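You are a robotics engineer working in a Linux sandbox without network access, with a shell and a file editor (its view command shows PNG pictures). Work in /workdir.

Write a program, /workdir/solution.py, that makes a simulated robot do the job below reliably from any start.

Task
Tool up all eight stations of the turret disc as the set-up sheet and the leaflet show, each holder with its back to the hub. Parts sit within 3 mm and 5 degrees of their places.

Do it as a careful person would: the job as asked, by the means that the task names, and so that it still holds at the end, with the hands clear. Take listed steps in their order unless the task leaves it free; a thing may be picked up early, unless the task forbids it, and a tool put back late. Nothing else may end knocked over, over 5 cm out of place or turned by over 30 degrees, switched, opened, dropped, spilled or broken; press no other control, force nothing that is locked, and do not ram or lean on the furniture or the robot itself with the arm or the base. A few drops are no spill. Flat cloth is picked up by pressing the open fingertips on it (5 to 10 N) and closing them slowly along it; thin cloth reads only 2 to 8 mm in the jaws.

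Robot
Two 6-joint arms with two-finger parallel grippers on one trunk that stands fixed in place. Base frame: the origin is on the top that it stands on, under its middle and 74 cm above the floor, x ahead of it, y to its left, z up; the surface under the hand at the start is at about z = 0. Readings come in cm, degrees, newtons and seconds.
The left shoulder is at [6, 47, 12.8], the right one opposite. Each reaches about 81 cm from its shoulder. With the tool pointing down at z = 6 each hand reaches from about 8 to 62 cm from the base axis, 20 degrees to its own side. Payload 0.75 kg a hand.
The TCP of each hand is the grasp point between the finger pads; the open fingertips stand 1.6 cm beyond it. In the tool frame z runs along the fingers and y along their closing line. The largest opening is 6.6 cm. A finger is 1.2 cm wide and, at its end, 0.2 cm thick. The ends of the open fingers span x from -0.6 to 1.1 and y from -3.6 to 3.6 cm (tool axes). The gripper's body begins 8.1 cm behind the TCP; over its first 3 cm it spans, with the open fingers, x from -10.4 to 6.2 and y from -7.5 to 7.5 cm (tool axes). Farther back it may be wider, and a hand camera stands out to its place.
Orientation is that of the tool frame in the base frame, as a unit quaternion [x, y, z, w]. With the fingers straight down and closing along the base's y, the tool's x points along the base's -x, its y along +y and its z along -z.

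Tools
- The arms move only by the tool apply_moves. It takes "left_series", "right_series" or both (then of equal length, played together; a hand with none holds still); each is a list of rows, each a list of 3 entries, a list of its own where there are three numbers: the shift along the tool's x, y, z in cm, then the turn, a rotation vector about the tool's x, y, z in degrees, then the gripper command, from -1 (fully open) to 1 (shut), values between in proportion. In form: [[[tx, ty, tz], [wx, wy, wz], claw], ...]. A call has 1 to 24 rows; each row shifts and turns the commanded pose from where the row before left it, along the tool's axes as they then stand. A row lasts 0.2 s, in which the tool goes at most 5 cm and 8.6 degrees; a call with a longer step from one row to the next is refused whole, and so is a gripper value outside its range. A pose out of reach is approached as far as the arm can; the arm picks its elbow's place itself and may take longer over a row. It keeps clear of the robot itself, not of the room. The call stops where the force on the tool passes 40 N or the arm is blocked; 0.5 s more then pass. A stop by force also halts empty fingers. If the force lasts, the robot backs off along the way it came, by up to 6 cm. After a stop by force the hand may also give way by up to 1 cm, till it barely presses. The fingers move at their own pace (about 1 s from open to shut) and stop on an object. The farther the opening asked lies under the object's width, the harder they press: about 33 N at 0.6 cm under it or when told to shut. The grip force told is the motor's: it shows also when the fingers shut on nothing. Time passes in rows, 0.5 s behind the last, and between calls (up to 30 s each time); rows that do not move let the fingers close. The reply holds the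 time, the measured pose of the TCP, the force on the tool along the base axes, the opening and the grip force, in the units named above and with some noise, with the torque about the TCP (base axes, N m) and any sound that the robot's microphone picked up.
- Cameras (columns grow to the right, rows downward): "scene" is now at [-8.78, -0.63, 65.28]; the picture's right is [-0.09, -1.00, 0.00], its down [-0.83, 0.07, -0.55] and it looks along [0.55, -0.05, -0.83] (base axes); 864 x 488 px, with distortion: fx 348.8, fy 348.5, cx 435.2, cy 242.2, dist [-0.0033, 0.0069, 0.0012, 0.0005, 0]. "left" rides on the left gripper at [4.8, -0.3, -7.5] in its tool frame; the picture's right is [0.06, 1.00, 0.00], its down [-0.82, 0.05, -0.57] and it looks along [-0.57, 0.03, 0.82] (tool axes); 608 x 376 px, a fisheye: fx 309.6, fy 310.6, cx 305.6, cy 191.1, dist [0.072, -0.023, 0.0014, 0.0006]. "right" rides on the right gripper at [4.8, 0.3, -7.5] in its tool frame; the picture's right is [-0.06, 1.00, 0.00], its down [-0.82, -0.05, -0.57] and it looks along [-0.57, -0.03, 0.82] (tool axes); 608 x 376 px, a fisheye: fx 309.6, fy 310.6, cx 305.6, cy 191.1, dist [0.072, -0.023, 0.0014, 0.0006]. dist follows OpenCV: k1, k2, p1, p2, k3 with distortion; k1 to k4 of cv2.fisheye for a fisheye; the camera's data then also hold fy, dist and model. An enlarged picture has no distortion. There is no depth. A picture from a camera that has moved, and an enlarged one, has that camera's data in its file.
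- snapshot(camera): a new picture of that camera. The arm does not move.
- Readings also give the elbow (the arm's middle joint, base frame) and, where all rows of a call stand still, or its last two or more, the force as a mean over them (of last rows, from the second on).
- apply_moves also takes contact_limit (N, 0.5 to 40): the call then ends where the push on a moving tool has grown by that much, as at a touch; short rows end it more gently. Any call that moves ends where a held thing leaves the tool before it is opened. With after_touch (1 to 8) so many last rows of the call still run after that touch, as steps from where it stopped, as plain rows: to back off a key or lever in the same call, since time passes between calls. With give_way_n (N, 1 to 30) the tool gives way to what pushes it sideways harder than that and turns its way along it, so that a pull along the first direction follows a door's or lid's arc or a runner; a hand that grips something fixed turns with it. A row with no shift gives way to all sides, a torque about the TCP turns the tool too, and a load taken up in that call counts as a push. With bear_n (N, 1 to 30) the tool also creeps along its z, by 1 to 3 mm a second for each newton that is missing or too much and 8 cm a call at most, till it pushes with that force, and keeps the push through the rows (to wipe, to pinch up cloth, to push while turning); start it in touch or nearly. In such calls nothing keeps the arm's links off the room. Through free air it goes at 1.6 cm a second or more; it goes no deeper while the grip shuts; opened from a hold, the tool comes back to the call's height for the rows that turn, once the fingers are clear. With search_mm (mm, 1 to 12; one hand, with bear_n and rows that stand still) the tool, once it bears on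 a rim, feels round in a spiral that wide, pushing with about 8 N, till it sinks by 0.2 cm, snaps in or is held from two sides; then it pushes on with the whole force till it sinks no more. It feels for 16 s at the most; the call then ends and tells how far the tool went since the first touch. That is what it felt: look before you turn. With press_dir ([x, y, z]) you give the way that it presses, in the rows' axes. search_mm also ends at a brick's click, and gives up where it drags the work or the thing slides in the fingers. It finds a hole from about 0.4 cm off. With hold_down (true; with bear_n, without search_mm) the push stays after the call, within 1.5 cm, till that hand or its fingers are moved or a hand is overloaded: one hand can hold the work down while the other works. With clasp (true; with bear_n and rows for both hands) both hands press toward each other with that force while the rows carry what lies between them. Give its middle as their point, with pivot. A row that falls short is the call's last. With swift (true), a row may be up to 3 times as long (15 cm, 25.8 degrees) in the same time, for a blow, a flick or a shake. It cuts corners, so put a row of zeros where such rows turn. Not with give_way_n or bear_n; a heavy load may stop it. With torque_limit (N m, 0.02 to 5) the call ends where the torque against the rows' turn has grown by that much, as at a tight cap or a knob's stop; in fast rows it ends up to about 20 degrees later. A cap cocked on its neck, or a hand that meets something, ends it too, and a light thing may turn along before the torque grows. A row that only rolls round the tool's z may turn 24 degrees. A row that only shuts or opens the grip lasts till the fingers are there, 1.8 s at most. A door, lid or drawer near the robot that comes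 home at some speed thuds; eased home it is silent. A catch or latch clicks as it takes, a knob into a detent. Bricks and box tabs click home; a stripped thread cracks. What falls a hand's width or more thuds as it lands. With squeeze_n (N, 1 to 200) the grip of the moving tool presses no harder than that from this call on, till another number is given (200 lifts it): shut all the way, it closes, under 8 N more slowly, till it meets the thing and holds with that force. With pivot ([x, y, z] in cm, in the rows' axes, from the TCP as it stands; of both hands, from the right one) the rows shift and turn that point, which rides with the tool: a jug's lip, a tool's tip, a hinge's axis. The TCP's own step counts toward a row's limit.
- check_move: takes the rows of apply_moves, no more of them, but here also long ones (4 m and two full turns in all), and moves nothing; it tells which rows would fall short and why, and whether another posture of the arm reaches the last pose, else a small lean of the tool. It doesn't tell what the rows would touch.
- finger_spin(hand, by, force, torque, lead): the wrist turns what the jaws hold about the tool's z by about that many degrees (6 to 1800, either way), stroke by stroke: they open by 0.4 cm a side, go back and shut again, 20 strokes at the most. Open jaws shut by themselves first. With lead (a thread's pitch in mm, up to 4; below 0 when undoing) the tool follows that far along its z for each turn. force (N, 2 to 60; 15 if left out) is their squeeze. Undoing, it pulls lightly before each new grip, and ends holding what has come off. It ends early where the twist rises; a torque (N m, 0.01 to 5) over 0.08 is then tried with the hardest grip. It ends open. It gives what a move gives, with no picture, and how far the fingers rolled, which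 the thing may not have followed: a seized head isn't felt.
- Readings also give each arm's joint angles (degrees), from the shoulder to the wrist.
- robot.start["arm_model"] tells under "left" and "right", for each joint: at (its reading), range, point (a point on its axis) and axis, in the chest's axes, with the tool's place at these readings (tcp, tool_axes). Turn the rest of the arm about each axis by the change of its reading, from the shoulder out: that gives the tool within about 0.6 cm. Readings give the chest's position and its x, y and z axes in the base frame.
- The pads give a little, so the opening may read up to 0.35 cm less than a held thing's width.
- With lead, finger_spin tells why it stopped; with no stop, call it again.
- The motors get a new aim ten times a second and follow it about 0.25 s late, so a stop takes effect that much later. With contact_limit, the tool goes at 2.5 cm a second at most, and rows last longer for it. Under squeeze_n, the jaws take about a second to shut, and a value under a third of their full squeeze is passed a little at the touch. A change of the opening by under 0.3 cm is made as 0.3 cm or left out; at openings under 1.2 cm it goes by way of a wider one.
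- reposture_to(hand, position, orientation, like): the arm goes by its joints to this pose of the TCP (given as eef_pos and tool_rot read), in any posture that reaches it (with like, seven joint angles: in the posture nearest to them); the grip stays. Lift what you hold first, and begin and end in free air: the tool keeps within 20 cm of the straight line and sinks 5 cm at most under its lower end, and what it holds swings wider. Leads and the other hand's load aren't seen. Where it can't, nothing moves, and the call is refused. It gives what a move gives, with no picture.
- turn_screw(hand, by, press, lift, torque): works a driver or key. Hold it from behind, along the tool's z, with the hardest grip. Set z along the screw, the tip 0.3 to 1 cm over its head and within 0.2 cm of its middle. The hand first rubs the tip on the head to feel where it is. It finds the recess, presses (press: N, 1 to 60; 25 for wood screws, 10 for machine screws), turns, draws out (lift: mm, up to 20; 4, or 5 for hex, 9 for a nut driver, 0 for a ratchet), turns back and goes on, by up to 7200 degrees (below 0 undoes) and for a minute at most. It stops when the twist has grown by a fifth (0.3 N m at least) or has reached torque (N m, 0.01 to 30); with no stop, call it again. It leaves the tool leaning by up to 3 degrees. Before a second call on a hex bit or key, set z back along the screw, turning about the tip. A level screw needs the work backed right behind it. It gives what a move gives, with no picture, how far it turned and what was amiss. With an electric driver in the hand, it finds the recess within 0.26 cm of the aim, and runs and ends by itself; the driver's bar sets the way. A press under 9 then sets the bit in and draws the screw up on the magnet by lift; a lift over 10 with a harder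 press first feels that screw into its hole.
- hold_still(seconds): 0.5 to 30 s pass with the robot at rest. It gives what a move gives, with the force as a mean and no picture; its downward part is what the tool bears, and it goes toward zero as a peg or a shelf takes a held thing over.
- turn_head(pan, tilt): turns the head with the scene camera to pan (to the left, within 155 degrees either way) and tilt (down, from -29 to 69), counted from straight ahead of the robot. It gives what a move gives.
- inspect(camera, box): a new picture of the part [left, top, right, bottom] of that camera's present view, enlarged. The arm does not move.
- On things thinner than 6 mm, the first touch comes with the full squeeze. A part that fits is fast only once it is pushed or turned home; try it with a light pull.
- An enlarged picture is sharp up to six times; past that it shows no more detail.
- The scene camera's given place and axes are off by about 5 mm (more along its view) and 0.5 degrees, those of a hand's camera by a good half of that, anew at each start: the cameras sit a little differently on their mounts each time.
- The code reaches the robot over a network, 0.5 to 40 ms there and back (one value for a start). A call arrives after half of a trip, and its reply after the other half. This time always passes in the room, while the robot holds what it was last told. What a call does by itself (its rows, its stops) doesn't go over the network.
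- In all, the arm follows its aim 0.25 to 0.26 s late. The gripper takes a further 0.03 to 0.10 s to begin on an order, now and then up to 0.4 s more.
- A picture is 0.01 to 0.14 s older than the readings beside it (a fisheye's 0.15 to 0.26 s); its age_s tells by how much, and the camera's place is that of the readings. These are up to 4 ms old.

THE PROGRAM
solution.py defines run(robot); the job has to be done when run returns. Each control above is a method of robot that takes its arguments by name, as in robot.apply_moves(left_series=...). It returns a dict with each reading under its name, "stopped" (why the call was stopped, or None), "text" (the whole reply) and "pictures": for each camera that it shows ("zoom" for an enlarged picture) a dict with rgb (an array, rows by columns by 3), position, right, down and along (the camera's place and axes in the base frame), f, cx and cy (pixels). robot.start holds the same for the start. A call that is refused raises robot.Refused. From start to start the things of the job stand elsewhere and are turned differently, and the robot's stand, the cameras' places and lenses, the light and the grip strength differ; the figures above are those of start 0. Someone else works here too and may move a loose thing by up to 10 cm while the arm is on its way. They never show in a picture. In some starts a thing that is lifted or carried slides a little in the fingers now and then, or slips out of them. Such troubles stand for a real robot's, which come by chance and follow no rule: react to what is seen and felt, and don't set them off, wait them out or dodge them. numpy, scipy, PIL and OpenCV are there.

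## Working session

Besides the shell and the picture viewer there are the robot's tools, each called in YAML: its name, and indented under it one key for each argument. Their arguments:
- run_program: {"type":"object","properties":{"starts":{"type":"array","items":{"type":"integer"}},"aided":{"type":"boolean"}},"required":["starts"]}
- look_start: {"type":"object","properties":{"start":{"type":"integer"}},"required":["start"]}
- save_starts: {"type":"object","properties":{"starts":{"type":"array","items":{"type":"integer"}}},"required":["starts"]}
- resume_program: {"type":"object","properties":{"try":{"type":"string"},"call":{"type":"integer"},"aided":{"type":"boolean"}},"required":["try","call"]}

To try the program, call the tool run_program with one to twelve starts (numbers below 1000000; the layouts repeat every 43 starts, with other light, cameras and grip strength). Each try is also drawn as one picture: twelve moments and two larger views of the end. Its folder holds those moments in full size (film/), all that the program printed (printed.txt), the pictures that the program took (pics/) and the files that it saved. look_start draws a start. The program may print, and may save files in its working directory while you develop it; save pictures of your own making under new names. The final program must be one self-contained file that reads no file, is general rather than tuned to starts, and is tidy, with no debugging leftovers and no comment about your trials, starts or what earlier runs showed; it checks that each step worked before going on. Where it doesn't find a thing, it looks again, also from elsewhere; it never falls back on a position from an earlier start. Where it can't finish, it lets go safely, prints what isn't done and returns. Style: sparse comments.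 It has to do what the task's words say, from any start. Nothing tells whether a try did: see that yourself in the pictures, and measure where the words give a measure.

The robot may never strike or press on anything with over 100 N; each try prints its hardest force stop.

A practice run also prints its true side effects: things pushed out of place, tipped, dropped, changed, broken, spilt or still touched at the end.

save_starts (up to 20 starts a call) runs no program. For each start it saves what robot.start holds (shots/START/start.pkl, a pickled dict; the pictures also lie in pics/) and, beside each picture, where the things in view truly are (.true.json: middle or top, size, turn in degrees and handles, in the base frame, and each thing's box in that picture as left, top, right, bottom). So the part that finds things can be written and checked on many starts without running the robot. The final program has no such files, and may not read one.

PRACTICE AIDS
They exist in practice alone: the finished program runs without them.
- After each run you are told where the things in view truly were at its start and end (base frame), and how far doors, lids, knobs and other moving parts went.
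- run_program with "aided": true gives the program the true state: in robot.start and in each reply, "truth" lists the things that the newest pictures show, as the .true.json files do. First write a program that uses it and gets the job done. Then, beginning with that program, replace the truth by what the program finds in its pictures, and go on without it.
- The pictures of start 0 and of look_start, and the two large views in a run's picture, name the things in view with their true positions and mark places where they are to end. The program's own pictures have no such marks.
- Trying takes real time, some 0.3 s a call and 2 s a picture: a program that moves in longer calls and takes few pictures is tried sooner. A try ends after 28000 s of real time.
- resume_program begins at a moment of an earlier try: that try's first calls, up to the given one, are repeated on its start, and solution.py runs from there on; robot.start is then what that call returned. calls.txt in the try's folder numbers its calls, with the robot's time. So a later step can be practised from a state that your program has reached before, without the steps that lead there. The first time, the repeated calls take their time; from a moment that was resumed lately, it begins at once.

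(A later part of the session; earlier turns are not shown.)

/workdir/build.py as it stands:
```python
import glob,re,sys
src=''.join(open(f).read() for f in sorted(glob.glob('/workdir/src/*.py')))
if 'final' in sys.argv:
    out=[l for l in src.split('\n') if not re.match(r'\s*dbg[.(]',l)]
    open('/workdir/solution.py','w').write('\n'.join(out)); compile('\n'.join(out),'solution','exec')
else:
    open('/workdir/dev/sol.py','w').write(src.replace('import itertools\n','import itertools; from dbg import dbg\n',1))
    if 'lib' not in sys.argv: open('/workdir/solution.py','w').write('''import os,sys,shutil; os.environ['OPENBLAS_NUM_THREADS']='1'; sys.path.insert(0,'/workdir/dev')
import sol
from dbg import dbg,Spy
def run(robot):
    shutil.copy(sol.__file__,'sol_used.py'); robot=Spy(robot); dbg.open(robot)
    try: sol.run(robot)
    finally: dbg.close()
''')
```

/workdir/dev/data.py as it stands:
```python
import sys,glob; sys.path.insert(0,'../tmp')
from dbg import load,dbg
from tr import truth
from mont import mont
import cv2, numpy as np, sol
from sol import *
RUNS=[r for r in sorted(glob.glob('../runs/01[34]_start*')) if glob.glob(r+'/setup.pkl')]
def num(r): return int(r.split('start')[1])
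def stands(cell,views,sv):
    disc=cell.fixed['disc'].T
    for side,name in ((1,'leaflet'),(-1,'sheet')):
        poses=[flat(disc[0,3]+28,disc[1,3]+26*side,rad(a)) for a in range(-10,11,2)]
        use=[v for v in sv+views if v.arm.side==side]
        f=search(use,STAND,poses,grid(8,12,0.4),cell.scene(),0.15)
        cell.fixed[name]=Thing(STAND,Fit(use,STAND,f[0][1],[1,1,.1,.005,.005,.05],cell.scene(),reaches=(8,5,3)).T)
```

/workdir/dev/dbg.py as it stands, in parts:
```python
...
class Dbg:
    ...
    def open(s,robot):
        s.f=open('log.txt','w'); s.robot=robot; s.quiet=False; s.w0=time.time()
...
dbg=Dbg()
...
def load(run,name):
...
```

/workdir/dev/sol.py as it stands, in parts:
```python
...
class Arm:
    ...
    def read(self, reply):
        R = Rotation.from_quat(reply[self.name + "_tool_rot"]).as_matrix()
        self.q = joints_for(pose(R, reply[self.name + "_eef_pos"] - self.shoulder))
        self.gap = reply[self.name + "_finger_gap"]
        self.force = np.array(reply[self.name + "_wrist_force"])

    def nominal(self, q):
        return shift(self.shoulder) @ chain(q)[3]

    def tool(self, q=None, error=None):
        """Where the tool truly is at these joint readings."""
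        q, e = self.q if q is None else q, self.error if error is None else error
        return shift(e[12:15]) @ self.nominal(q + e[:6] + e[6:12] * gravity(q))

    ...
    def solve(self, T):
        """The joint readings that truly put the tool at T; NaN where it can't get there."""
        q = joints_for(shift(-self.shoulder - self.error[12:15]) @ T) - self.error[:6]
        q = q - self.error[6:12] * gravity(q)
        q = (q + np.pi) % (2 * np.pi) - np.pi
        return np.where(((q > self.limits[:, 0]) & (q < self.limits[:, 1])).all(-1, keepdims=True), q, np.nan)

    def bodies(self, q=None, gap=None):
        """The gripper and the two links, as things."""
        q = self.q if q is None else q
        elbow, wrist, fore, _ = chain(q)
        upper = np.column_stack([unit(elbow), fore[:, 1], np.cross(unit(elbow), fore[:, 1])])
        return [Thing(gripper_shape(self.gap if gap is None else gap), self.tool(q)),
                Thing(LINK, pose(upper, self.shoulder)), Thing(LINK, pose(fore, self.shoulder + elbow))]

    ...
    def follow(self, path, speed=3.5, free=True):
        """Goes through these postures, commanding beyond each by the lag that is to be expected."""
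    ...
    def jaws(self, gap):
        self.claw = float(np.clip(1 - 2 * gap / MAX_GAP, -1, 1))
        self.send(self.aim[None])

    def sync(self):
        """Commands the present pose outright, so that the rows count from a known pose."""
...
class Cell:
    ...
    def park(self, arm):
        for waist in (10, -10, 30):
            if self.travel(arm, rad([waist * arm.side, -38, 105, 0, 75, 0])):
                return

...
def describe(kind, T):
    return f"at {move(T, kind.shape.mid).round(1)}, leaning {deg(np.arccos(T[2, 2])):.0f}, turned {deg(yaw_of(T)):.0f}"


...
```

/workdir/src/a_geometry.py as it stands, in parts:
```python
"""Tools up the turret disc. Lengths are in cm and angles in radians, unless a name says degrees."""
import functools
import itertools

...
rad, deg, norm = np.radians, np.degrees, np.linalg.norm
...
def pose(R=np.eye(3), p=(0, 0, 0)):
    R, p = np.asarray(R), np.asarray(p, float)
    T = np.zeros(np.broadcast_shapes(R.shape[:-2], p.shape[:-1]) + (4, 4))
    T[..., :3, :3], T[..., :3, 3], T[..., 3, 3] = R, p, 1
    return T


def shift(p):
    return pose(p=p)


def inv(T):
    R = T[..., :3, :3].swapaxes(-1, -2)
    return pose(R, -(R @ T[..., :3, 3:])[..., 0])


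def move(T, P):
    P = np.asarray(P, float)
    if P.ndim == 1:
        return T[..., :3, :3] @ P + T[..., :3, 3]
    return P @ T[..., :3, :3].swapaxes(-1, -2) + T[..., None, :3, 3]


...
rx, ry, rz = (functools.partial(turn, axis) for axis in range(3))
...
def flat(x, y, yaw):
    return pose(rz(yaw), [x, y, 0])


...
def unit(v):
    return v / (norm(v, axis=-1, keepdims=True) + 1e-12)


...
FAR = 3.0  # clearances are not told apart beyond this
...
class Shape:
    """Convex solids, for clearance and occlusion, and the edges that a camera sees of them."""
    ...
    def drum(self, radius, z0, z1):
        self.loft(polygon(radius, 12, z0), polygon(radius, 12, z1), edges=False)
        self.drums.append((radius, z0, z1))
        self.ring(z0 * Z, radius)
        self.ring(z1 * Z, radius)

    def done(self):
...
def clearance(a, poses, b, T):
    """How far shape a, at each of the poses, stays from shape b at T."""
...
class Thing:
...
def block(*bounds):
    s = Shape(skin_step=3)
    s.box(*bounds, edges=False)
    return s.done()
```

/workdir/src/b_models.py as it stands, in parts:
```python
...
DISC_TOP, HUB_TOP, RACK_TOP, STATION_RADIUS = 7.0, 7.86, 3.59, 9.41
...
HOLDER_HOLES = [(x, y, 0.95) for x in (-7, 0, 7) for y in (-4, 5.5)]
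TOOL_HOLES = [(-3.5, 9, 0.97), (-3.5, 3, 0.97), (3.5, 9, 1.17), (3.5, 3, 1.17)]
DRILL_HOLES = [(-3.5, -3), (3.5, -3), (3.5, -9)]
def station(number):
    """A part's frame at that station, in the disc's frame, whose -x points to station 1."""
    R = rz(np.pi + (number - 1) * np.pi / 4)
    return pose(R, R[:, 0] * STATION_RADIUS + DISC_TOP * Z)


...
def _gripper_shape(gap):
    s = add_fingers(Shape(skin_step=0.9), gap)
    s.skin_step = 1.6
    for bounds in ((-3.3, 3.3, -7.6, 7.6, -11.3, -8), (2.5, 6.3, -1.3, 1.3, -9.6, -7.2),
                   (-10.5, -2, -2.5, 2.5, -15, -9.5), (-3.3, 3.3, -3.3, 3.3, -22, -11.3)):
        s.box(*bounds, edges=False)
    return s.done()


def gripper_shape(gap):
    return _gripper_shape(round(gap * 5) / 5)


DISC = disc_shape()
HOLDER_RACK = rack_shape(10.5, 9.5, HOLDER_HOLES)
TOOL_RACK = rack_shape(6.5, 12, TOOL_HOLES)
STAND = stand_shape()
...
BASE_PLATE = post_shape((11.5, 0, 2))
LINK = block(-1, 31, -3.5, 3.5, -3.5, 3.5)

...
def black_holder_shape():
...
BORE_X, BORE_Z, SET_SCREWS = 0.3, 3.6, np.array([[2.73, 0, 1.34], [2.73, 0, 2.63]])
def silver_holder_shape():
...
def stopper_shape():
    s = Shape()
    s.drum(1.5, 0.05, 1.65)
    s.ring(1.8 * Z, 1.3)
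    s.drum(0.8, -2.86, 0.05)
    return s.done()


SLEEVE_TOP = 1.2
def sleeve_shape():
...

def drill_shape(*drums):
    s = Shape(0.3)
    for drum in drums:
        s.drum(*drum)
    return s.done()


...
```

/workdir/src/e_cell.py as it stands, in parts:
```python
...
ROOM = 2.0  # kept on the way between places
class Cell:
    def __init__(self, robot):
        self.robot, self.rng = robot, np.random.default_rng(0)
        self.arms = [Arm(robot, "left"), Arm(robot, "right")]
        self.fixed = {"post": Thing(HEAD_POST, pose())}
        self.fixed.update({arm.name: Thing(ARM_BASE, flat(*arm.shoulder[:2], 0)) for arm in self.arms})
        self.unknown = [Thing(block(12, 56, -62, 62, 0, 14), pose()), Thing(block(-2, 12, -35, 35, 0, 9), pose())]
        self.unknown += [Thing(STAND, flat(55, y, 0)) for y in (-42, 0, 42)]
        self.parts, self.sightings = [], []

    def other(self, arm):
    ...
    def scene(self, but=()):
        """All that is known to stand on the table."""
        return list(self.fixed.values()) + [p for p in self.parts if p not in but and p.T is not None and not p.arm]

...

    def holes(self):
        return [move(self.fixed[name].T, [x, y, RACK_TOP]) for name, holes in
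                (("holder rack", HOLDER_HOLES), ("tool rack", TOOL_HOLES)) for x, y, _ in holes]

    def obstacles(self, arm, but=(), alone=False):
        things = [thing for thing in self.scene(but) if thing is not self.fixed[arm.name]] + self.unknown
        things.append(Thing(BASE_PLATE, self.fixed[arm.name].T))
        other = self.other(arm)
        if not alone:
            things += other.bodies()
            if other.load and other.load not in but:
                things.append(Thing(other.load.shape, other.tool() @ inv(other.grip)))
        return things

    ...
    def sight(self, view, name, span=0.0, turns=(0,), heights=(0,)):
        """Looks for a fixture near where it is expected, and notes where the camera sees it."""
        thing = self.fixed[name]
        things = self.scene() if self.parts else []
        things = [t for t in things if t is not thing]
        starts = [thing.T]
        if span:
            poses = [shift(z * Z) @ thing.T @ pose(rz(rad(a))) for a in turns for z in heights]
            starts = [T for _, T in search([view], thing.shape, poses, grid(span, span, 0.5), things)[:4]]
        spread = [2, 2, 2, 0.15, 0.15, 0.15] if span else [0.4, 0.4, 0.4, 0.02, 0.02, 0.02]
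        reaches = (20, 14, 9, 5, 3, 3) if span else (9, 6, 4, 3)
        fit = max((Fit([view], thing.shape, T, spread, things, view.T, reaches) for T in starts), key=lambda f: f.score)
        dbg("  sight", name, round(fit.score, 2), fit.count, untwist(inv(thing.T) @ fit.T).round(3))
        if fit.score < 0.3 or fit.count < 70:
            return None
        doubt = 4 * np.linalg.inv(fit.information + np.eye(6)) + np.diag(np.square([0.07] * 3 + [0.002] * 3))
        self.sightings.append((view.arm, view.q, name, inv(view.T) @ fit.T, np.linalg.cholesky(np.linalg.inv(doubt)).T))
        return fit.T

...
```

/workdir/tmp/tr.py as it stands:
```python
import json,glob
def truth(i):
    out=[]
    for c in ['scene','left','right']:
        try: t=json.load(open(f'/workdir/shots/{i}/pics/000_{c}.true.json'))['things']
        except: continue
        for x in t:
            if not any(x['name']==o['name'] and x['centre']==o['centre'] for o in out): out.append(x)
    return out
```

View /workdir/tmp/m2.png

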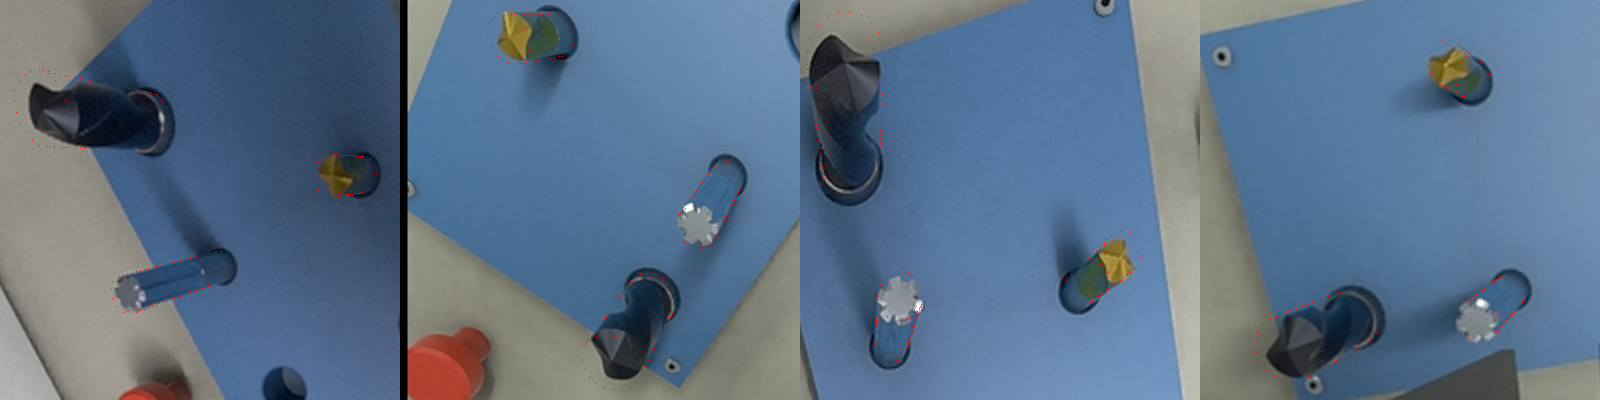

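```bash
cd /workdir; python3 - <<'E'
p='/workdir/src/a_geometry.py'; s=open(p).read()
s=s.replace("import functools\n","import collections\nimport functools\n")
open(p,'w').write(s)

p='/workdir/src/b_models.py'; s=open(p).read()
s=s[:s.index("def drill_shape")]
s=s.replace('''    for bounds in ((-3.3, 3.3, -7.6, 7.6, -11.3, -8), (2.5, 6.3, -1.3, 1.3, -9.6, -7.2),
                   (-10.5, -2, -2.5, 2.5, -15, -9.5), (-3.3, 3.3, -3.3, 3.3, -22, -11.3)):''','''    for bounds in ((-3.6, 3.6, -7.9, 7.9, -11.6, -7.8), (2.5, 6.6, -1.6, 1.6, -9.9, -6.9),
                   (-10.9, -2, -2.9, 2.9, -15.4, -9.1), (-3.7, 3.7, -3.7, 3.7, -22, -11.3)):''')
s=s.replace("LINK = block(","WALL = block(-40, 90, -10, 10, 0, 80)\nLINK = block(")
s+='''def drill_shape(radius, depth, length, point):
    s = Shape(0.25)
    s.drum(radius, -depth, 3.6 - depth)
    s.drum(0.95 * radius, 3.6 - depth, length - depth - point)
    s.skin = np.vstack([s.skin, (length - depth) * Z])
    return s.done()


TABLE, BLUE, STEEL, RED, BRASS = range(5)
UPRIGHT, OVERTURNED, ON_SIDES = np.eye(3), rx(np.pi), [rx(np.pi / 2), rx(-np.pi / 2)]
Pinch = collections.namedtuple("Pinch", "centre axis width backs cost")
Grasps = collections.namedtuple("Grasps", "grips widths costs")


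class Kind:
    """A kind of part.

    rests: the ways in which it can lie on a level top. mouth: where it takes the next part.
    pinches: where the fingers may close on it, with the TCP short of that centre by one of the backs.
    """

    def __init__(self, name, shape, hue, rests, pinches, is_round=True, is_drill=False, mouth=None):
        self.name, self.shape, self.hue, self.pinches, self.mouth = name, shape, hue, pinches, mouth
        self.is_round, self.is_drill, self.depth = is_round, is_drill, -shape.skin[:, 2].min()
        self.spins = pose(rz(rad(np.arange(0, 360, 15 if is_round else 360))))
        self.rests = []
        for R in rests:
            yaws = [0] if is_round and abs(R[2, 2]) > 0.99 else range(0, 360, 10)
            foot = [*(R @ shape.mid)[:2], (shape.skin @ R[2]).min()]
            self.rests += [pose(rz(rad(yaw))) @ pose(R, -np.array(foot)) for yaw in yaws]

    @functools.cached_property
    def grasps(self):
        """The tool's poses in the part's frame."""
        found = []
        for centre, axis, width, backs, cost in self.pinches:
            first = -Z if abs(axis[2]) < 0.5 else X
            angles = rad(np.arange(0, 181 if self.is_round else 360, 15))
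            for back, y in itertools.product(backs, (axis, -axis)):
                z = np.outer(np.cos(angles), first) + np.outer(np.sin(angles), np.cross(axis, first))
                grips = pose(np.stack([np.cross(y, z), 0 * z + y, z], -1), centre - back * z)
                for spare, room in ((0.3, 0.03), (0.9, 0.3), (1.7, 0.3)):
                    grips = grips[clearance(gripper_shape(width + spare), grips, self.shape, pose()) > room]
                found += [(grip, width, cost + 0.8 * (back - backs[0])) for grip in grips]
        return Grasps(*map(np.array, zip(*found)))


def drill(name, radius, depth, length, point, hue):
    heights = np.arange(5.8, length - point - 0.3, 1.2)
    pinches = [Pinch((h - depth) * Z, X, 2 * radius, (0.3,), 0.15 * (h - 5.8)) for h in heights]
    pinches += [Pinch((h - depth) * Z, X, 2 * radius, (0.3,), 0.5) for h in (1.3, 3.5)]
    return Kind(name, drill_shape(radius, depth, length, point), hue, [UPRIGHT, ry(np.pi / 2)], pinches, is_drill=True)


SHANK = [Pinch(-1.75 * Z, rz(rad(a))[:, 0], 1.6, (0.4, 0.9), 0.8) for a in (0, 45, 90, 135)]
BLACK = Kind("black holder", black_holder_shape(), STEEL,
             [UPRIGHT, OVERTURNED, *ON_SIDES, ry(rad(42)), ry(-np.pi / 2)],
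             [Pinch((0.3, 0, 1.55), Y, 3.56, (0.5, 1.3, 2.1), 0), Pinch((2, 0, 1.55), Z, 3.05, (0.5, 1.2), 0.5), *SHANK],
             is_round=False)
SILVER = Kind("silver holder", silver_holder_shape(), STEEL,
              [UPRIGHT, OVERTURNED, *ON_SIDES, ry(np.pi / 2), ry(-np.pi / 2)],
              [Pinch((0.3, 0, 1.7), Y, 3.58, (0.5, 1.3, 2.1), 0), Pinch((0.45, 0, 2), X, 4.48, (0.6, 1.2, 2), 0.6),
               Pinch((2, 0, 1.8), Z, 3.6, (0.5, 1.2), 0.5), *SHANK],
              is_round=False, mouth=shift([BORE_X, 0, BORE_Z]))
STOPPER = Kind("red stopper", stopper_shape(), RED, [UPRIGHT, OVERTURNED, ry(rad(86))],
               [Pinch(1.05 * Z, X, 3.0, (0.45, 0.75, 1.1), 0), SHANK[0]])
SLEEVE = Kind("brass sleeve", sleeve_shape(), BRASS, [UPRIGHT, OVERTURNED, ry(rad(84))],
              [Pinch(0.75 * Z, X, 2.7, (0.6, 0.95, 1.2), 0), Pinch(-1.5 * Z, X, 1.98, (0.4, 0.9), 0.5)],
              mouth=shift(SLEEVE_TOP * Z))
GOLD_DRILL = drill("gold drill", 0.6, 3.0, 7.8, 0.5, BRASS)
REAMER = drill("reamer", 0.6, 3.0, 11.5, 0.05, STEEL)
BLACK_DRILL = drill("black drill", 1.0, 2.6, 10.5, 0.6, STEEL)

# The set-up sheet's stations, in the order of the leaflet's steps.
STEPS = [(BLACK, (1, 4, 6)), (SILVER, (2, 5, 8)), (STOPPER, (3, 7)), (SLEEVE, (2, 8)),
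         (GOLD_DRILL, (2,)), (REAMER, (8,)), (BLACK_DRILL, (5,))]


class Part(Thing):
    """T is None while its place is unknown; arm is set while it is held, and station once it is seated."""

    def __init__(self, kind, T=None):
        super().__init__(kind.shape, T)
        self.kind, self.arm, self.station = kind, None, None

    @property
    def centre(self):
        return move(self.T, self.shape.mid)
'''
open(p,'w').write(s)

p='/workdir/src/e_cell.py'; s=open(p).read()
s=s.replace('''        self.parts, self.sightings = [], []
''','''        self.walls = [Thing(WALL, flat(0, y, 0)) for y in (-81, 81)]
        self.parts = [Part(kind) for kind, numbers in STEPS for _ in numbers]
        self.sightings = []
''')
s=s.replace("is not self.fixed[arm.name]] + self.unknown","is not self.fixed[arm.name]] + self.unknown + self.walls")
s=s.replace('''        things = self.scene() if self.parts else []
        things = [t for t in things if t is not thing]
''','''        things = [part for part in self.scene() if isinstance(part, Part)]
''')
s=s.replace('''    def holes(self):
        return [move(self.fixed[name].T, [x, y, RACK_TOP]) for name, holes in
                (("holder rack", HOLDER_HOLES), ("tool rack", TOOL_HOLES)) for x, y, _ in holes]
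''','''    def holes(self, kind):
        """Where such a part's frame would be in each of the holes that take it."""
        holders, tools = self.fixed["holder rack"].T, self.fixed["tool rack"].T
        if kind.is_drill:
            return [move(tools, [x, y, 0.4 + kind.depth]) for x, y in DRILL_HOLES]
        return ([move(holders, [x, y, RACK_TOP]) for x, y, _ in HOLDER_HOLES]
                + [move(tools, [x, y, RACK_TOP]) for x, y, _ in TOOL_HOLES]
                + [(self.fixed["disc"].T @ station(number))[:3, 3] for number in range(8)])
''')
open(p,'w').write(s)

open('/workdir/src/g_planner.py','w').write('''

# ---------------------------------------------------------------- choosing grasps

APPROACH, LIFT = 4.5, 4.6
WIDE, NARROW = 1.7, 0.9  # by how much the jaws open beyond the part
TIGHT = 0.25  # the least room for a hand at a part
PASSING_COST, NO_PLAN = 3.0, 100.0

# A part at T in the arm's grip; the hand comes and goes with that opening, and the part leaves by way_out.
Hold = collections.namedtuple("Hold", "cost arm grip width T opening way_out")
Meeting = collections.namedtuple("Meeting", "q hold")
Plan = collections.namedtuple("Plan", "cost first then")


def strain(arm, q):
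    """The cost of postures: near a limit, a stretched elbow or a straight wrist; infinite where NaN."""
    spare = np.minimum(q - arm.limits[:, 0], arm.limits[:, 1] - q).min(-1)
    cost = (((rad(55) - q[..., 2]).clip(0) / rad(25)) ** 2 + ((rad(32) - q[..., 4]).clip(0) / rad(20)) ** 2
            + ((rad(5) - spare).clip(0) / rad(4)) ** 2)
    return np.where(spare > rad(0.7), cost, np.inf)


class Planner:
    def __init__(self, cell):
        self.cell = cell

    def access(self, arm, poses, grasps, things, way_out, spares):
        """For each grasp, the cheapest hold on a part at one of the poses, or None."""
        tools = poses[:, None] @ grasps.grips
        q, back, out = (arm.solve(T) for T in (tools, tools @ shift(-APPROACH * Z), shift(way_out) @ tools))
        lean = np.arccos(-tools[..., 2, 2].clip(-1, 1))
        sight = np.arccos(unit(tools[..., :3, :3] @ arm.mount[:3, 3])[..., 2])
        cost = (grasps.costs + strain(arm, q) + 0.3 * (strain(arm, back) + strain(arm, out))
                + 0.5 * (lean / rad(45)) ** 2 + 0.3 * (sight / rad(60)) ** 2)
        smooth = np.maximum(np.abs(back - q), np.abs(out - q)).max(-1) < 0.6
        cost = np.where(smooth & (lean < rad(100)), cost, np.inf)
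        holds = [None] * len(grasps.grips)
        for width, spare in itertools.product(set(grasps.widths), spares):
            i, j = np.nonzero(np.isfinite(cost) & (grasps.widths == width))
            room = np.full(len(i), FAR)
            for goal, share, gap in ((q, 0, width + spare), (back, 0.4, width + spare), (back, 1, width + spare),
                                     (out, 0.4, width), (out, 1, width)):
                if len(i):
                    room = np.minimum(room, arm.clearance(q[i, j] + share * (goal - q)[i, j], things, gap))
                    i, j, room = i[room > TIGHT], j[room > TIGHT], room[room > TIGHT]
            for a, b, extra in zip(i, j, 2.5 * (0.9 - room).clip(0) + 0.7 * (spares[0] - spare)):
                if holds[b] is None or cost[a, b] + extra < holds[b].cost:
                    holds[b] = Hold(cost[a, b] + extra, arm, grasps.grips[b], width, poses[a], width + spare, way_out)
        return holds

    def way_out(self, part):
        """Straight up, unless something hangs over the part."""
        things = self.cell.scene([part])
        ways = [Z] + [unit(Z + slope * rz(rad(a))[:, 0]) for slope in (0.5, 1.2, 3) for a in range(0, 360, 30)]
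        poses = shift(np.array(ways)[:, None] * np.linspace(0, LIFT, 8)[:, None]) @ part.T
        room = np.min([clearance(part.shape, poses.reshape(-1, 4, 4), t.shape, t.T) for t in things], 0).reshape(-1, 8)
        if room[0, 0] < -0.7:
            return LIFT * Z
        margin = (room[:, 1:].min(1) - min(0.25, room[0, 0] - 0.1)).clip(None, 0)
        return LIFT * ways[margin.argmax()]

    def picks(self, part):
        if part.arm:
            return [Hold(0, part.arm, part.arm.grip, part.arm.width, None, None, None)]
        way_out = self.way_out(part)
        holds = [hold for arm in self.cell.arms for hold in
                 self.access(arm, part.T @ part.kind.spins, part.kind.grasps,
                             self.cell.obstacles(arm, [part], alone=True), way_out, (WIDE, NARROW)) if hold]
        return sorted(holds, key=lambda hold: hold.cost)

    def placings(self, arm, kind, poses, grasps, but=()):
        return self.access(arm, shift(0.25 * Z) @ poses, grasps, self.cell.obstacles(arm, but, alone=True),
                           (kind.depth + 1.5) * Z, (NARROW,))

    def seating(self, hold, part, seat):
        grasp = Grasps(hold.grip[None], np.array([hold.width]), np.zeros(1))
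        return self.placings(hold.arm, part.kind, seat @ part.kind.spins, grasp, [part])[0]

    def seating_costs(self, kind, seat, but):
        return {arm: np.array([hold.cost if hold else np.inf for hold in
                               self.placings(arm, kind, seat @ kind.spins, kind.grasps, but)]) for arm in self.cell.arms}

    @staticmethod
    def partners(kind, grip, width, wanted):
        """The wanted grasps that another hand can take beside this one: their numbers, grips and room."""
        found = []
        for other in set(kind.grasps.widths[wanted]):
            numbers = np.nonzero(wanted & (kind.grasps.widths == other))[0]
            grips = (kind.spins[::2, None] @ kind.grasps.grips[numbers]).reshape(-1, 4, 4)
            numbers = np.tile(numbers, len(kind.spins[::2]))
            room = np.where(grips[:, :3, 2] @ grip[:3, 2] < 0.5, FAR, 0)
            for coming, going, spare, own_spare in ((0, 0, 1.2, 0), (0, 0, 0, NARROW), (2, 0, 1.2, 0), (0, 2, 0, NARROW)):
                ok = room > 0.35
                room[ok] = np.minimum(room[ok], clearance(gripper_shape(other + spare), grips[ok] @ shift(-coming * Z),
                                                          gripper_shape(width + own_spare), grip @ shift(-going * Z)))
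            found += [entry for entry in zip(numbers, grips, room) if entry[2] > 0.35]
        return found

    @functools.lru_cache(None)
    def meeting_places(self, arm):
        rng, count = self.cell.rng, 12000
        places = rng.uniform([12, -16, 11], [38, 16, 26], (count, 3))
        tools = pose(Rotation.from_quat(rng.normal(size=(count, 4))).as_matrix(), places)
        q = arm.solve(tools)
        over_disc = (15 - norm(places[:, :2] - self.cell.fixed["disc"].T[:2, 3], axis=1)).clip(0, 5)
        cost = strain(arm, q) + 0.06 * (places[:, 2] - 11) + 0.08 * over_disc
        q, cost = q[cost < 2], cost[cost < 2]
        free = arm.clearance(q, self.cell.obstacles(arm, alone=True), 4.0) > ROOM
        return q[free], cost[free]

    def meeting(self, kind, hold, grip, width):
        """Where the hold's arm can offer the part so that the other one takes it with that grip."""
        giver, taker = hold.arm, self.cell.other(hold.arm)
        q, cost = self.meeting_places(giver)
        tools = giver.tool(q) @ inv(hold.grip) @ grip
        at, back = taker.solve(tools), taker.solve(tools @ shift(-APPROACH * Z))
        cost = np.where(np.abs(at - back).max(1) < 0.5, cost + strain(taker, at) + 0.3 * strain(taker, back), np.inf)
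        for i in np.argsort(cost)[:12]:
            if cost[i] > 4:
                break
            away = giver.solve(giver.tool(q[i]) @ shift(-APPROACH * Z))
            if not np.abs(away - q[i]).max() < 0.5:
                continue
            rooms = (giver.clearance(np.array([q[i], away]), self.cell.obstacles(giver, alone=True), hold.width,
                                     (kind.shape, hold.grip)),
                     taker.clearance(np.array([at[i], back[i]]),
                                     self.cell.obstacles(taker, alone=True) + giver.bodies(q[i])[1:], width + 1.2))
            if np.min(rooms) > ROOM:
                return Meeting(q[i], Hold(cost[i], taker, grip, width, None, width + 1.2, None))
        return None

    def by_passing(self, kind, holds, to_go, bound):
        """The cheapest plan under the bound whose second step passes the part to the other hand."""
        best, misses = None, 0
        for hold in holds:
            rest = hold.cost + PASSING_COST + to_go[self.cell.other(hold.arm)]
            options = [(rest[number] + 1.5 * max(0, 0.9 - room), number, grip) for number, grip, room
                       in self.partners(kind, hold.grip, hold.width, rest < bound - 0.6)]
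            for cost, number, grip in sorted(options, key=lambda option: option[0])[:8]:
                meeting = self.meeting(kind, hold, grip, kind.grasps.widths[number]) if cost < bound - 0.6 else None
                if meeting and cost + meeting.hold.cost < bound:
                    bound = cost + meeting.hold.cost
                    best = Plan(bound, hold, meeting)
        return best

    def plan(self, part, holds, seat, seating_costs):
        """How to get the part from one of the holds to the seat: directly, or by passing it once or twice."""
        kind, best = part.kind, Plan(NO_PLAN, None, None)
        for hold in holds:
            if part.arm:
                seating = self.seating(hold, part, seat)
                cost = seating.cost if seating else np.inf
            else:
                seating = None
                cost = hold.cost + seating_costs[hold.arm][np.abs(kind.grasps.grips - hold.grip).sum((1, 2)).argmin()]
            if cost < best.cost:
                best = Plan(cost, hold, seating)
        best = self.by_passing(kind, holds, seating_costs, best.cost) or best
        if best.cost > 3 * PASSING_COST + 2 and holds:
            to_go = {}
            for arm, costs in seating_costs.items():
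                before = to_go[self.cell.other(arm)] = np.full(len(costs), np.inf)
                for last in np.argsort(costs)[:6]:
                    wanted = costs[last] + PASSING_COST + 1 + kind.grasps.costs < before
                    for number, _, room in self.partners(kind, kind.grasps.grips[last], kind.grasps.widths[last], wanted):
                        cost = costs[last] + PASSING_COST + 1 + kind.grasps.costs[number] + 1.5 * max(0, 0.9 - room)
                        before[number] = min(before[number], cost)
            best = self.by_passing(kind, holds[:20], to_go, best.cost) or best
        return best

    def choose(self, parts, seats):
        """The part and the seat to deal with first, in the cheapest allotment of the parts to the seats."""
        holds = {part: self.picks(part) for part in parts}
        costs = {number: self.seating_costs(parts[0].kind, seat, parts) for number, seat in seats.items()}
        plans = {(part, number): self.plan(part, holds[part], seats[number], costs[number])
                 for part in parts for number in seats}
        dbg("  costs", list(seats), [[round(float(plans[p, n].cost), 1) for n in seats] for p in parts])
        pairs = min((list(zip(parts, numbers)) for numbers in itertools.permutations(seats, len(parts))),
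                    key=lambda pairs: sum(plans[pair].cost for pair in pairs))
        part, number = min(pairs, key=lambda pair: plans[pair].cost)
        return part, number, plans[part, number]
''')
E
python3 build.py lib; cd dev; cat > t_plan.py <<'E'
from data import *
import time,pickle
OFF={'black':[2,0,0.15],'silver':[.4,0,.37],'red':[0,0,-.5],'brass':[0,0,-.65]}
class FakeRobot:
    start=pickle.load(open('../shots/0/start.pkl','rb'))
def world(n):
    tr=truth(n); cell=Cell(FakeRobot); cell.unknown=[]; cell.parts=[]
    ream=[t for t in tr if t['name']=='long reamer'][0]['centre']; d=np.array([ream[0]-0.5,ream[1]+34])
    cell.fixed['disc']=Thing(DISC,flat(*d,0)); cell.fixed['holder rack']=Thing(HOLDER_RACK,flat(*(d+[-2,29]),0)); cell.fixed['tool rack']=Thing(TOOL_RACK,flat(*(d+[-3,-31]),0))
    cell.fixed['leaflet']=Thing(STAND,flat(d[0]+25,d[1]+24,0))
    cell.walls=[Thing(WALL,flat(0,d[1]+y,0)) for y in (-91,91)]
    for t in tr:
        k=t['name'].split()[0]; c=np.array(t['centre']); yaw=rad(t['yaw']); tilt=t['tilt']
        if t['name'] in('leaflet','set-up sheet'): cell.fixed[t['name']]=Thing(STAND,flat(*c[:2],yaw+np.pi/2))
        elif k in OFF:
            kind={'black':BLACK,'silver':SILVER,'red':STOPPER,'brass':SLEEVE}[k]
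            if k=='black' and tilt==90: R=rx(np.pi/2*(1 if int(c[0]*10)%2 else -1)) if c[2]<3 else ry(-np.pi/2)
            elif tilt==159: R=ry(rad(21))@rx(np.pi)
            else: R=ry(rad(tilt))
            T=pose(rz(yaw)@R,c)@shift(-np.array(OFF[k]))
            low=move(T,kind.shape.skin)[:,2].min()
            cell.parts.append(Part(kind,shift(max(0,-low)*Z)@T))
        elif k in('gold','long','thick'):
            kind={'gold':GOLD_DRILL,'long':REAMER,'thick':BLACK_DRILL}[k]; cell.parts.append(Part(kind,shift([*c[:2],0.4+kind.depth])))
    return cell
def desc(h): 
    return f"{h.arm.name[0]}{h.width:.1f}"
if __name__=='__main__':
  dbg.quiet='v' not in sys.argv
  for n in [int(a) for a in sys.argv[1:] if a!='v']:
    cell=world(n); pl=Planner(cell); t0=time.time(); stacks={k:[] for k in range(1,9)}; out=[]
    for kind,numbers in STEPS:
        numbers=list(numbers)
        while numbers:
            parts=[p for p in cell.parts if p.kind is kind and not p.station]
            if not parts: break
            seats={k:(stacks[k][-1].T@stacks[k][-1].kind.mouth if stacks[k] else cell.fixed['disc'].T@station(k)) for k in numbers}
            part,k,plan=pl.choose(parts,seats)
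            s=f"{k}:{plan.cost:.0f}"+(f"({desc(plan.first)}>{desc(plan.then.hold)})" if plan.then else '')
            if plan.cost>=100: s+=f"!!{part.centre.round()}n{len(pl.picks(part))}"
            out.append(s); part.T=seats[k]; part.station=k; stacks[k].append(part); numbers.remove(k)
        out.append('|')
    print(n,cell.fixed['disc'].T[:2,3].round(),f'{time.time()-t0:.0f}s',*out,flush=True)
E
export OPENBLAS_NUM_THREADS=1; python3 -c "
from data import *
print([len(k.grasps.grips) for k,_ in STEPS])"; python3 t_plan.py v 0
```

```text
[362, 501, 106, 101, 104, 153, 138]
  costs [1, 4, 6] [[100.0, 100.0, 100.0], [2.1, 3.6, 1.9], [5.5, 1.8, 8.1]]
  costs [1, 6] [[100.0, 100.0], [2.1, 1.9]]
  costs [1] [[100.0]]
  costs [2, 5, 8] [[100.0, 100.0, 100.0], [3.9, 3.2, 1.2], [3.9, 3.2, 1.2]]
  costs [2, 5] [[100.0, 100.0], [3.9, 3.2]]
  costs [2] [[100.0]]
  costs [3, 7] [[7.4, 5.2], [1.5, 1.8]]
  costs [7] [[5.2]]
  costs [2, 8] [[2.7, 2.7], [1.9, 2.0]]
  costs [8] [[2.7]]
  costs [2] [[0.2]]
  costs [8] [[0.2]]
  costs [5] [[0.2]]
0 [32. -5.] 12s 4:2 6:2 1:100!![ 8. 22.  2.]n0 | 8:1 5:3 2:100!![ 8. 33.  3.]n0 | 3:1 7:5(r1.6>l3.0) | 2:2 8:3 | 2:0 | 8:0 | 5:0 |
```

```bash
cd /workdir/dev; cat > t_why.py <<'E'
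from t_plan import *
def why(cell,part,arm,top=4):
    pl=Planner(cell); g=part.kind.grasps; wo=pl.way_out(part)
    tools=((part.T@part.kind.spins)[:,None]@g.grips).reshape(-1,4,4); W=np.tile(g.widths,len(part.kind.spins))
    things=cell.obstacles(arm,[part],alone=True); names={id(v):k for k,v in cell.fixed.items()}
    lim=arm.limits.copy(); arm.limits=lim+rad(40)*np.array([-1,1])
    q=arm.solve(tools); qb=arm.solve(tools@shift(-APPROACH*Z)); qo=arm.solve(shift(wo)@tools)
    rows=[]
    for i in np.nonzero(~np.isnan(q[:,0]+qb[:,0]+qo[:,0])&(tools[:,2,2]<0))[0]:
        Q=np.array([q[i],qb[i],qo[i]]); over=deg(np.maximum(lim[:,0]-Q,Q-lim[:,1]).max(0)).clip(0)
        rooms={'self':arm.clearance(Q,[],W[i]+.9).min()}
        for t in things:
            c=clearance(gripper_shape(W[i]+.9),arm.tool(Q),t.shape,t.T).min()
            if c<0.5: rooms[names.get(id(t),getattr(getattr(t,'kind',None),'name','other'))]=c
        bad=over.sum()/5+sum(max(0,0.25-r) for r in rooms.values())
        rows.append((bad,f"w{W[i]} lean {deg(np.arccos(-tools[i,2,2])):.0f} q {deg(q[i]).round()} over {over.round()} "+str({k:round(float(v),1) for k,v in rooms.items()})))
    arm.limits=lim
    for b,s in sorted(rows)[:top]: print(f'  {b:.1f}',s)
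if __name__=='__main__':
  for n in map(int,sys.argv[1:]):
    cell=world(n); pl=Planner(cell)
    for p in cell.parts:
        if not pl.picks(p):
            print(n,p.kind.name,describe(p.kind,p.T)); why(cell,p,cell.arms[int(p.centre[1]<0)],2)
E
OPENBLAS_NUM_THREADS=1 python3 t_why.py $(seq 0 42) > ../tmp/why.txt; grep -c at ../tmp/why.txt; head -70 ../tmp/why.txt | cut -c1-190
```

```text
16
0 black holder at [ 7.5 22.2  1.8], leaning 90, turned -159
  1.5 w1.6 lean 45 q [ -46.    5.  144.  -47.   62. -122.] over [0. 0. 0. 0. 0. 0.] {'self': 0.3, 'holder rack': -1.2}
  1.5 w1.6 lean 45 q [-46.   5. 144. -47.  62.  58.] over [0. 0. 0. 0. 0. 0.] {'self': 0.3, 'holder rack': -1.2}
0 silver holder at [ 8.1 33.1  3.3], leaning 0, turned -87
  0.4 w4.48 lean 60 q [-32.   7. 143. -30.  86. 163.] over [0. 0. 0. 0. 0. 0.] {'self': -0.2, 'holder rack': 0.2}
  0.8 w4.48 lean 45 q [-37.  -6. 146. -27.  79. -25.] over [0. 0. 0. 0. 0. 0.] {'self': -0.5}
3 black holder at [11.4 14.2  1.8], leaning 90, turned 152
  0.4 w1.6 lean 45 q [ -65.   35.   90.  -25.   93. -120.] over [0. 0. 0. 0. 0. 0.] {'self': 0.3, 'disc': -0.1}
  0.4 w1.6 lean 45 q [-65.  35.  90. -25.  93.  60.] over [0. 0. 0. 0. 0. 0.] {'self': 0.3, 'disc': -0.1}
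4 black holder at [15.3 31.6  1.3], leaning 42, turned 53
  0.6 w3.56 lean 18 q [ -76.  -12.  145.   16.   60. -138.] over [3. 0. 0. 0. 0. 0.] {'self': 2.4}
  0.6 w3.56 lean 18 q [-76. -12. 145.  16.  60.  42.] over [3. 0. 0. 0. 0. 0.] {'self': 2.4}
12 black holder at [20.  38.6  1.8], leaning 90, turned 110
  0.1 w1.6 lean 47 q [-64.  12. 133.  20.  79.  91.] over [0. 0. 0. 0. 0. 0.] {'self': 0.2, 'holder rack': 0.2}
  0.1 w1.6 lean 47 q [-64.  12. 133.  20.  79. -89.] over [0. 0. 0. 0. 0. 0.] {'self': 0.2, 'holder rack': 0.2}
17 black holder at [14.2 10.6  1.8], leaning 90, turned 105
  0.1 w3.05 lean 15 q [-75.   6. 125.  -0.  34.   0.] over [0. 0. 0. 0. 0. 0.] {'self': 1.3, 'disc': 0.1}
  0.3 w3.05 lean 15 q [-75.   8. 125.  -0.  33.   0.] over [0. 0. 0. 0. 0. 0.] {'self': 0.6, 'disc': -0.1}
19 black holder at [13.  13.8  1.8], leaning 90, turned 77
  0.3 w3.05 lean 0 q [ -76.   10.  118.    0.   52. -153.] over [0. 0. 0. 0. 0. 0.] {'self': 1.4, 'disc': 0.0}
  0.3 w3.05 lean 0 q [-76.  10. 118.   0.  52.  27.] over [0. 0. 0. 0. 0. 0.] {'self': 1.4, 'disc': -0.0}
19 black holder at [47.  41.6  3.8], leaning 90, turned -150
  0.7 w1.6 lean 15 q [-15.  13. 116.  16.  42. 124.] over [0. 0. 0. 0. 0. 0.] {'self': 1.0, 'silver holder': -0.5}
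  0.8 w1.6 lean 15 q [-14.  14. 116.  16.  41. 124.] over [0. 0. 0. 0. 0. 0.] {'self': 0.5, 'silver holder': -0.6}
19 silver holder at [ 5.7 33.1  3.3], leaning 0, turned 1
  1.3 w3.58 lean 45 q [-42.  -9. 149. -30.  78. -26.] over [0. 0. 0. 0. 0. 0.] {'self': -1.1}
  1.7 w3.58 lean 45 q [-43.  -8. 150. -30.  76. -26.] over [0. 0. 0. 0. 0. 0.] {'self': -1.5}
30 black holder at [46.9 36.6  1.8], leaning 90, turned 82
  0.2 w3.05 lean 0 q [-15.  19. 104.   0.  57.  83.] over [0. 0. 0. 0. 0. 0.] {'self': 1.4, 'leaflet': 0.1}
  0.2 w3.05 lean 0 q [-15.  19. 104.   0.  57. -97.] over [0. 0. 0. 0. 0. 0.] {'self': 1.4, 'leaflet': 0.1}
31 black holder at [ 5.3 30.4  1.8], leaning 90, turned -101
  3.1 w3.05 lean 0 q [-87. -22. 153.   0.  48.  14.] over [12.  0.  1.  0.  0.  0.] {'self': -0.2}
  3.1 w3.05 lean 15 q [-91.  -9. 144.   3.  60.   8.] over [16.  0.  0.  0.  0.  0.] {'self': 1.3}
31 black holder at [33.2 15.8  1.3], leaning 42, turned 167
  0.6 w3.56 lean 27 q [-59.   8. 119.  32.  37. -69.] over [0. 0. 0. 0. 0. 0.] {'self': 3.0, 'disc': -0.4, 'black holder': 0.5}
  0.6 w3.56 lean 27 q [-59.   8. 119.  32.  37. 111.] over [0. 0. 0. 0. 0. 0.] {'self': 3.0, 'disc': -0.4}
35 black holder at [50.6 30.7  1.8], leaning 90, turned -16
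  0.3 w1.6 lean 0 q [-23.  27.  90.   0.  62.  83.] over [0. 0. 0. 0. 0. 0.] {'self': 1.1, 'holder rack': -0.0}
  0.3 w1.6 lean 0 q [-23.  27.  90.   0.  62. -97.] over [0. 0. 0. 0. 0. 0.] {'self': 1.1, 'holder rack': -0.0}
40 red stopper at [ 24.2 -16.1   1.5], leaning 90, turned -179
  0.0 w3.0 lean 21 q [ 73.  17. 112. -21.  63.  82.] over [0. 0. 0. 0. 0. 0.] {'self': 0.3, 'disc': 0.3, 'tool rack': 0.3}
  0.2 w3.0 lean 21 q [ 73.  17. 112. -21.  63. -98.] over [0. 0. 0. 0. 0. 0.] {'self': 0.3, 'disc': 0.1, 'tool rack': 0.3}
41 black holder at [ 5.2 29.8  1.8], leaning 90, turned 176
  0.9 w1.6 lean 45 q [-46.   4. 146. -30.  70.  69.] over [0. 0. 0. 0. 0. 0.] {'self': 0.3, 'holder rack': -0.7}
  1.2 w1.6 lean 45 q [-47.   4. 146. -31.  69.  69.] over [0. 0. 0. 0. 0. 0.] {'self': -0.1, 'holder rack': -0.7}
42 black holder at [49.8 37.7  1.8], leaning 90, turned -10
  0.7 w1.6 lean 0 q [-15.  23.  98.   0.  59.  85.] over [0. 0. 0. 0. 0. 0.] {'self': 1.1, 'holder rack': -0.5}
  0.7 w1.6 lean 0 q [-15.  23.  98.   0.  59. -95.] over [0. 0. 0. 0. 0. 0.] {'self': 1.1, 'holder rack': -0.5}
```

```bash
cd /workdir; python3 - <<'E'
p='/workdir/src/b_models.py'; s=open(p).read()
s=s.replace('''SHANK = [Pinch(-1.75 * Z, rz(rad(a))[:, 0], 1.6, (0.4, 0.9), 0.8) for a in (0, 45, 90, 135)]''',
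'''SHANK = [Pinch(-1.75 * Z, rz(rad(a))[:, 0], 1.6, (0.4, 0.9), 0.8) for a in (0, 20, 45, 70, 90, 110, 135, 160)]''')
s=s.replace('''[Pinch((0.3, 0, 1.55), Y, 3.56, (0.5, 1.3, 2.1), 0), Pinch((2, 0, 1.55), Z, 3.05, (0.5, 1.2), 0.5), *SHANK],
''','''[Pinch((0.3, 0, 1.55), Y, 3.56, (0.5, 1.3, 2.1), 0), Pinch((2, 0, 1.55), Z, 3.05, (0.5, 1.2), 0.5),
              Pinch((-1.45, 0, 1.55), Z, 3.05, (0.8, 1.4), 1.5), Pinch((0.4, 0, 1.55), Z, 3.05, (2.75,), 2),
              Pinch((3.8, 0, 1.72), Y, 1.17, (0.4, 0.9), 1.2), Pinch((3.7, 0, 1.72), Z, 1.19, (0.7, 1.1), 1.5),
              Pinch((0.4, 0, 1.2), X, 4.36, (2.5,), 2), Pinch((0.4, 0, 0.2), X, 4.36, (0.8, 1.5), 2), *SHANK],
''')
open(p,'w').write(s)
E
python3 build.py lib; cd dev; sed -i 's/R=rx(np.pi\/2\*(1 if int(c\[0\]\*10)%2 else -1))/R=rx(np.pi\/2*SIDE*(1 if int(c[0]*10)%2 else -1))/; s/^OFF=/import os; SIDE=int(os.environ.get("SIDE",1))\nOFF=/' t_plan.py; export OPENBLAS_NUM_THREADS=1;  python3 -c "
from data import *
import collections
print([len(k.grasps.grips) for k,_ in STEPS], collections.Counter(zip(BLACK.grasps.widths.tolist(),BLACK.grasps.costs.round(2).tolist())))"; python3 t_why.py $(seq 0 42) > ../tmp/why.txt & SIDE=-1 python3 t_why.py $(seq 0 42) > ../tmp/why2.txt; wait; awk 'NR%3!=0' ../tmp/why.txt | cut -c1-170; echo; awk 'NR%3!=0' ../tmp/why2.txt | grep -A1 "black holder at" | grep -v '^--' | cut -c1-170
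```

```text
[638, 677, 106, 101, 104, 153, 138] Counter({(1.6, 1.2): 186, (1.6, 0.8): 180, (3.56, 0.0): 48, (3.56, 0.64): 48, (3.56, 1.28): 48, (3.05, 1.06): 26, (3.05, 2.0): 26, (4.36, 2.0): 26, (4.36, 2.56): 22, (1.17, 1.6): 20, (3.05, 1.98): 6, (3.05, 0.5): 2})
0 black holder at [ 7.5 22.2  1.8], leaning 90, turned -159
  0.8 w1.6 lean 25 q [-64. -17. 156. -39.  34.  34.] over [0. 0. 4. 0. 0. 0.] {'self': 0.5, 'silver holder': 0.2}
0 silver holder at [ 8.1 33.1  3.3], leaning 0, turned -87
  0.4 w4.48 lean 60 q [-32.   7. 143. -30.  86. 163.] over [0. 0. 0. 0. 0. 0.] {'self': -0.2, 'holder rack': 0.2}
3 black holder at [11.4 14.2  1.8], leaning 90, turned 152
  0.3 w3.05 lean 0 q [-77.   6. 120.   0.  54. -49.] over [1. 0. 0. 0. 0. 0.] {'self': 2.9}
4 black holder at [15.3 31.6  1.3], leaning 42, turned 53
  0.6 w3.56 lean 18 q [ -76.  -12.  145.   16.   60. -138.] over [3. 0. 0. 0. 0. 0.] {'self': 2.4}
17 black holder at [14.2 10.6  1.8], leaning 90, turned 105
  0.0 w3.05 lean 30 q [-75.   1. 134.  -0.  15.   0.] over [0. 0. 0. 0. 0. 0.] {'self': 2.5}
19 black holder at [13.  13.8  1.8], leaning 90, turned 77
  0.0 w3.05 lean 15 q [ -72.    3.  126.  -12.   39. -141.] over [0. 0. 0. 0. 0. 0.] {'self': 2.8, 'disc': 0.2}
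19 silver holder at [ 5.7 33.1  3.3], leaning 0, turned 1
  1.3 w3.58 lean 45 q [-42.  -9. 149. -30.  78. -26.] over [0. 0. 0. 0. 0. 0.] {'self': -1.1}
31 black holder at [ 5.3 30.4  1.8], leaning 90, turned -101
  3.0 w3.05 lean 15 q [-90. -14. 145.   3.  64.   9.] over [15.  0.  0.  0.  0.  0.] {'self': 2.8}
31 black holder at [33.2 15.8  1.3], leaning 42, turned 167
  0.6 w3.56 lean 27 q [-59.   8. 119.  32.  37. -69.] over [0. 0. 0. 0. 0. 0.] {'self': 3.0, 'disc': -0.4, 'black holder': 0.5}
40 red stopper at [ 24.2 -16.1   1.5], leaning 90, turned -179
  0.0 w3.0 lean 21 q [ 73.  17. 112. -21.  63.  82.] over [0. 0. 0. 0. 0. 0.] {'self': 0.3, 'disc': 0.3, 'tool rack': 0.3}
41 black holder at [ 5.2 29.8  1.8], leaning 90, turned 176
  0.9 w1.6 lean 45 q [-46.   4. 146. -30.  70.  69.] over [0. 0. 0. 0. 0. 0.] {'self': 0.3, 'holder rack': -0.7}

2 black holder at [ 6.  11.   1.8], leaning 90, turned -122
  1.0 w1.6 lean 45 q [ -70.    2.  148.  -93.   34. -135.] over [0. 0. 0. 0. 0. 0.] {'self': 0.3, 'silver holder': -0.8}
4 black holder at [15.3 31.6  1.3], leaning 42, turned 53
  0.6 w3.56 lean 18 q [ -76.  -12.  145.   16.   60. -138.] over [3. 0. 0. 0. 0. 0.] {'self': 2.4}
8 black holder at [ 8.8 31.4  1.8], leaning 90, turned -129
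  1.2 w4.36 lean 0 q [-73. -27. 154.   0.  53. -34.] over [0. 0. 2. 0. 0. 0.] {'self': -0.6}
31 black holder at [33.2 15.8  1.3], leaning 42, turned 167
  0.6 w3.56 lean 27 q [-59.   8. 119.  32.  37. -69.] over [0. 0. 0. 0. 0. 0.] {'self': 3.0, 'disc': -0.4, 'black holder': 0.5}
34 black holder at [12.5 32.1  1.8], leaning 90, turned 89
  0.3 w4.36 lean 0 q [-65. -21. 150.   0.  51. -64.] over [0. 0. 0. 0. 0. 0.] {'self': -0.1}
```

```bash
cd /workdir; python3 -c "
import pickle
s=pickle.load(open('shots/0/start.pkl','rb')); m=s['arm_model']['left']; print(m['range'])"; ls dev; grep -l "check_move" runs/*/solution.py | head; for f in runs/00[5-9]*/printed.txt runs/01[0-2]*/printed.txt; do grep -h -o "row [0-9]*[^;]\{0,160\}" $f | sed 's/[0-9.-]\+/N/g' | sort | uniq -c | sort -rn | head -3; done 2>/dev/null | head -12
cat > solution.py <<'E'
import os,sys; os.environ['OPENBLAS_NUM_THREADS']='1'; sys.path.insert(0,'/workdir/dev')
from sol import *
def run(robot):
    cell=Cell(robot); L,R=cell.arms
    for a in cell.arms: a.sync(); a.jaws(2.0)
    for A in (L,R):
      for q1 in ([-5,110,0,70,0],[-22,140,0,55,0],[15,90,0,70,0]):
        q=rad([-60*A.side]+q1); q[1]-=0.2
        A.follow([q]); A.sync()
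        path=np.array([rad([w*A.side]+q1) for w in range(-62,-110,-2)])
        t=robot.check_move(**{A.name+'_series':A.rows(A.nominal(path))})['text']
        print(A.name,q1,t[:260].replace('\n',' '))
      cell.park(A)
    L.follow([rad([-65,-15,115,0,75,0])])
    T=L.nominal(rad([-88,-15,115,0,75,0.]))
    try: print(robot.reposture_to(hand='left',position=T[:3,3].tolist(),orientation=Rotation.from_matrix(T[:3,:3]).as_quat().tolist())['left_joint angles'])
    except robot.Refused as e: print('refused',e)
E
```

```text
[[-175.0, 175.0], [-104.0, 70.0], [0.0, 0.0], [2.0, 178.0], [-175.0, 175.0], [-105.0, 126.0], [-175.0, 175.0]]
__pycache__
armerr.py
ba.py
basic.py
calfit.py
data.py
dbg.py
geo_fix.py
geo_fix2.py
geo_parts.py
kin.py
sol.py
t_col.py
t_col2.py
t_det.py
t_dr.py
t_plan.py
t_stand.py
t_why.py
vis.py
runs/006_start0/solution.py
runs/012_start0/solution.py
runs/016_start0/solution.py
      2 row N (row N: the arm is stretched
      6 row N (row N: the arm would meet the robot's body
```

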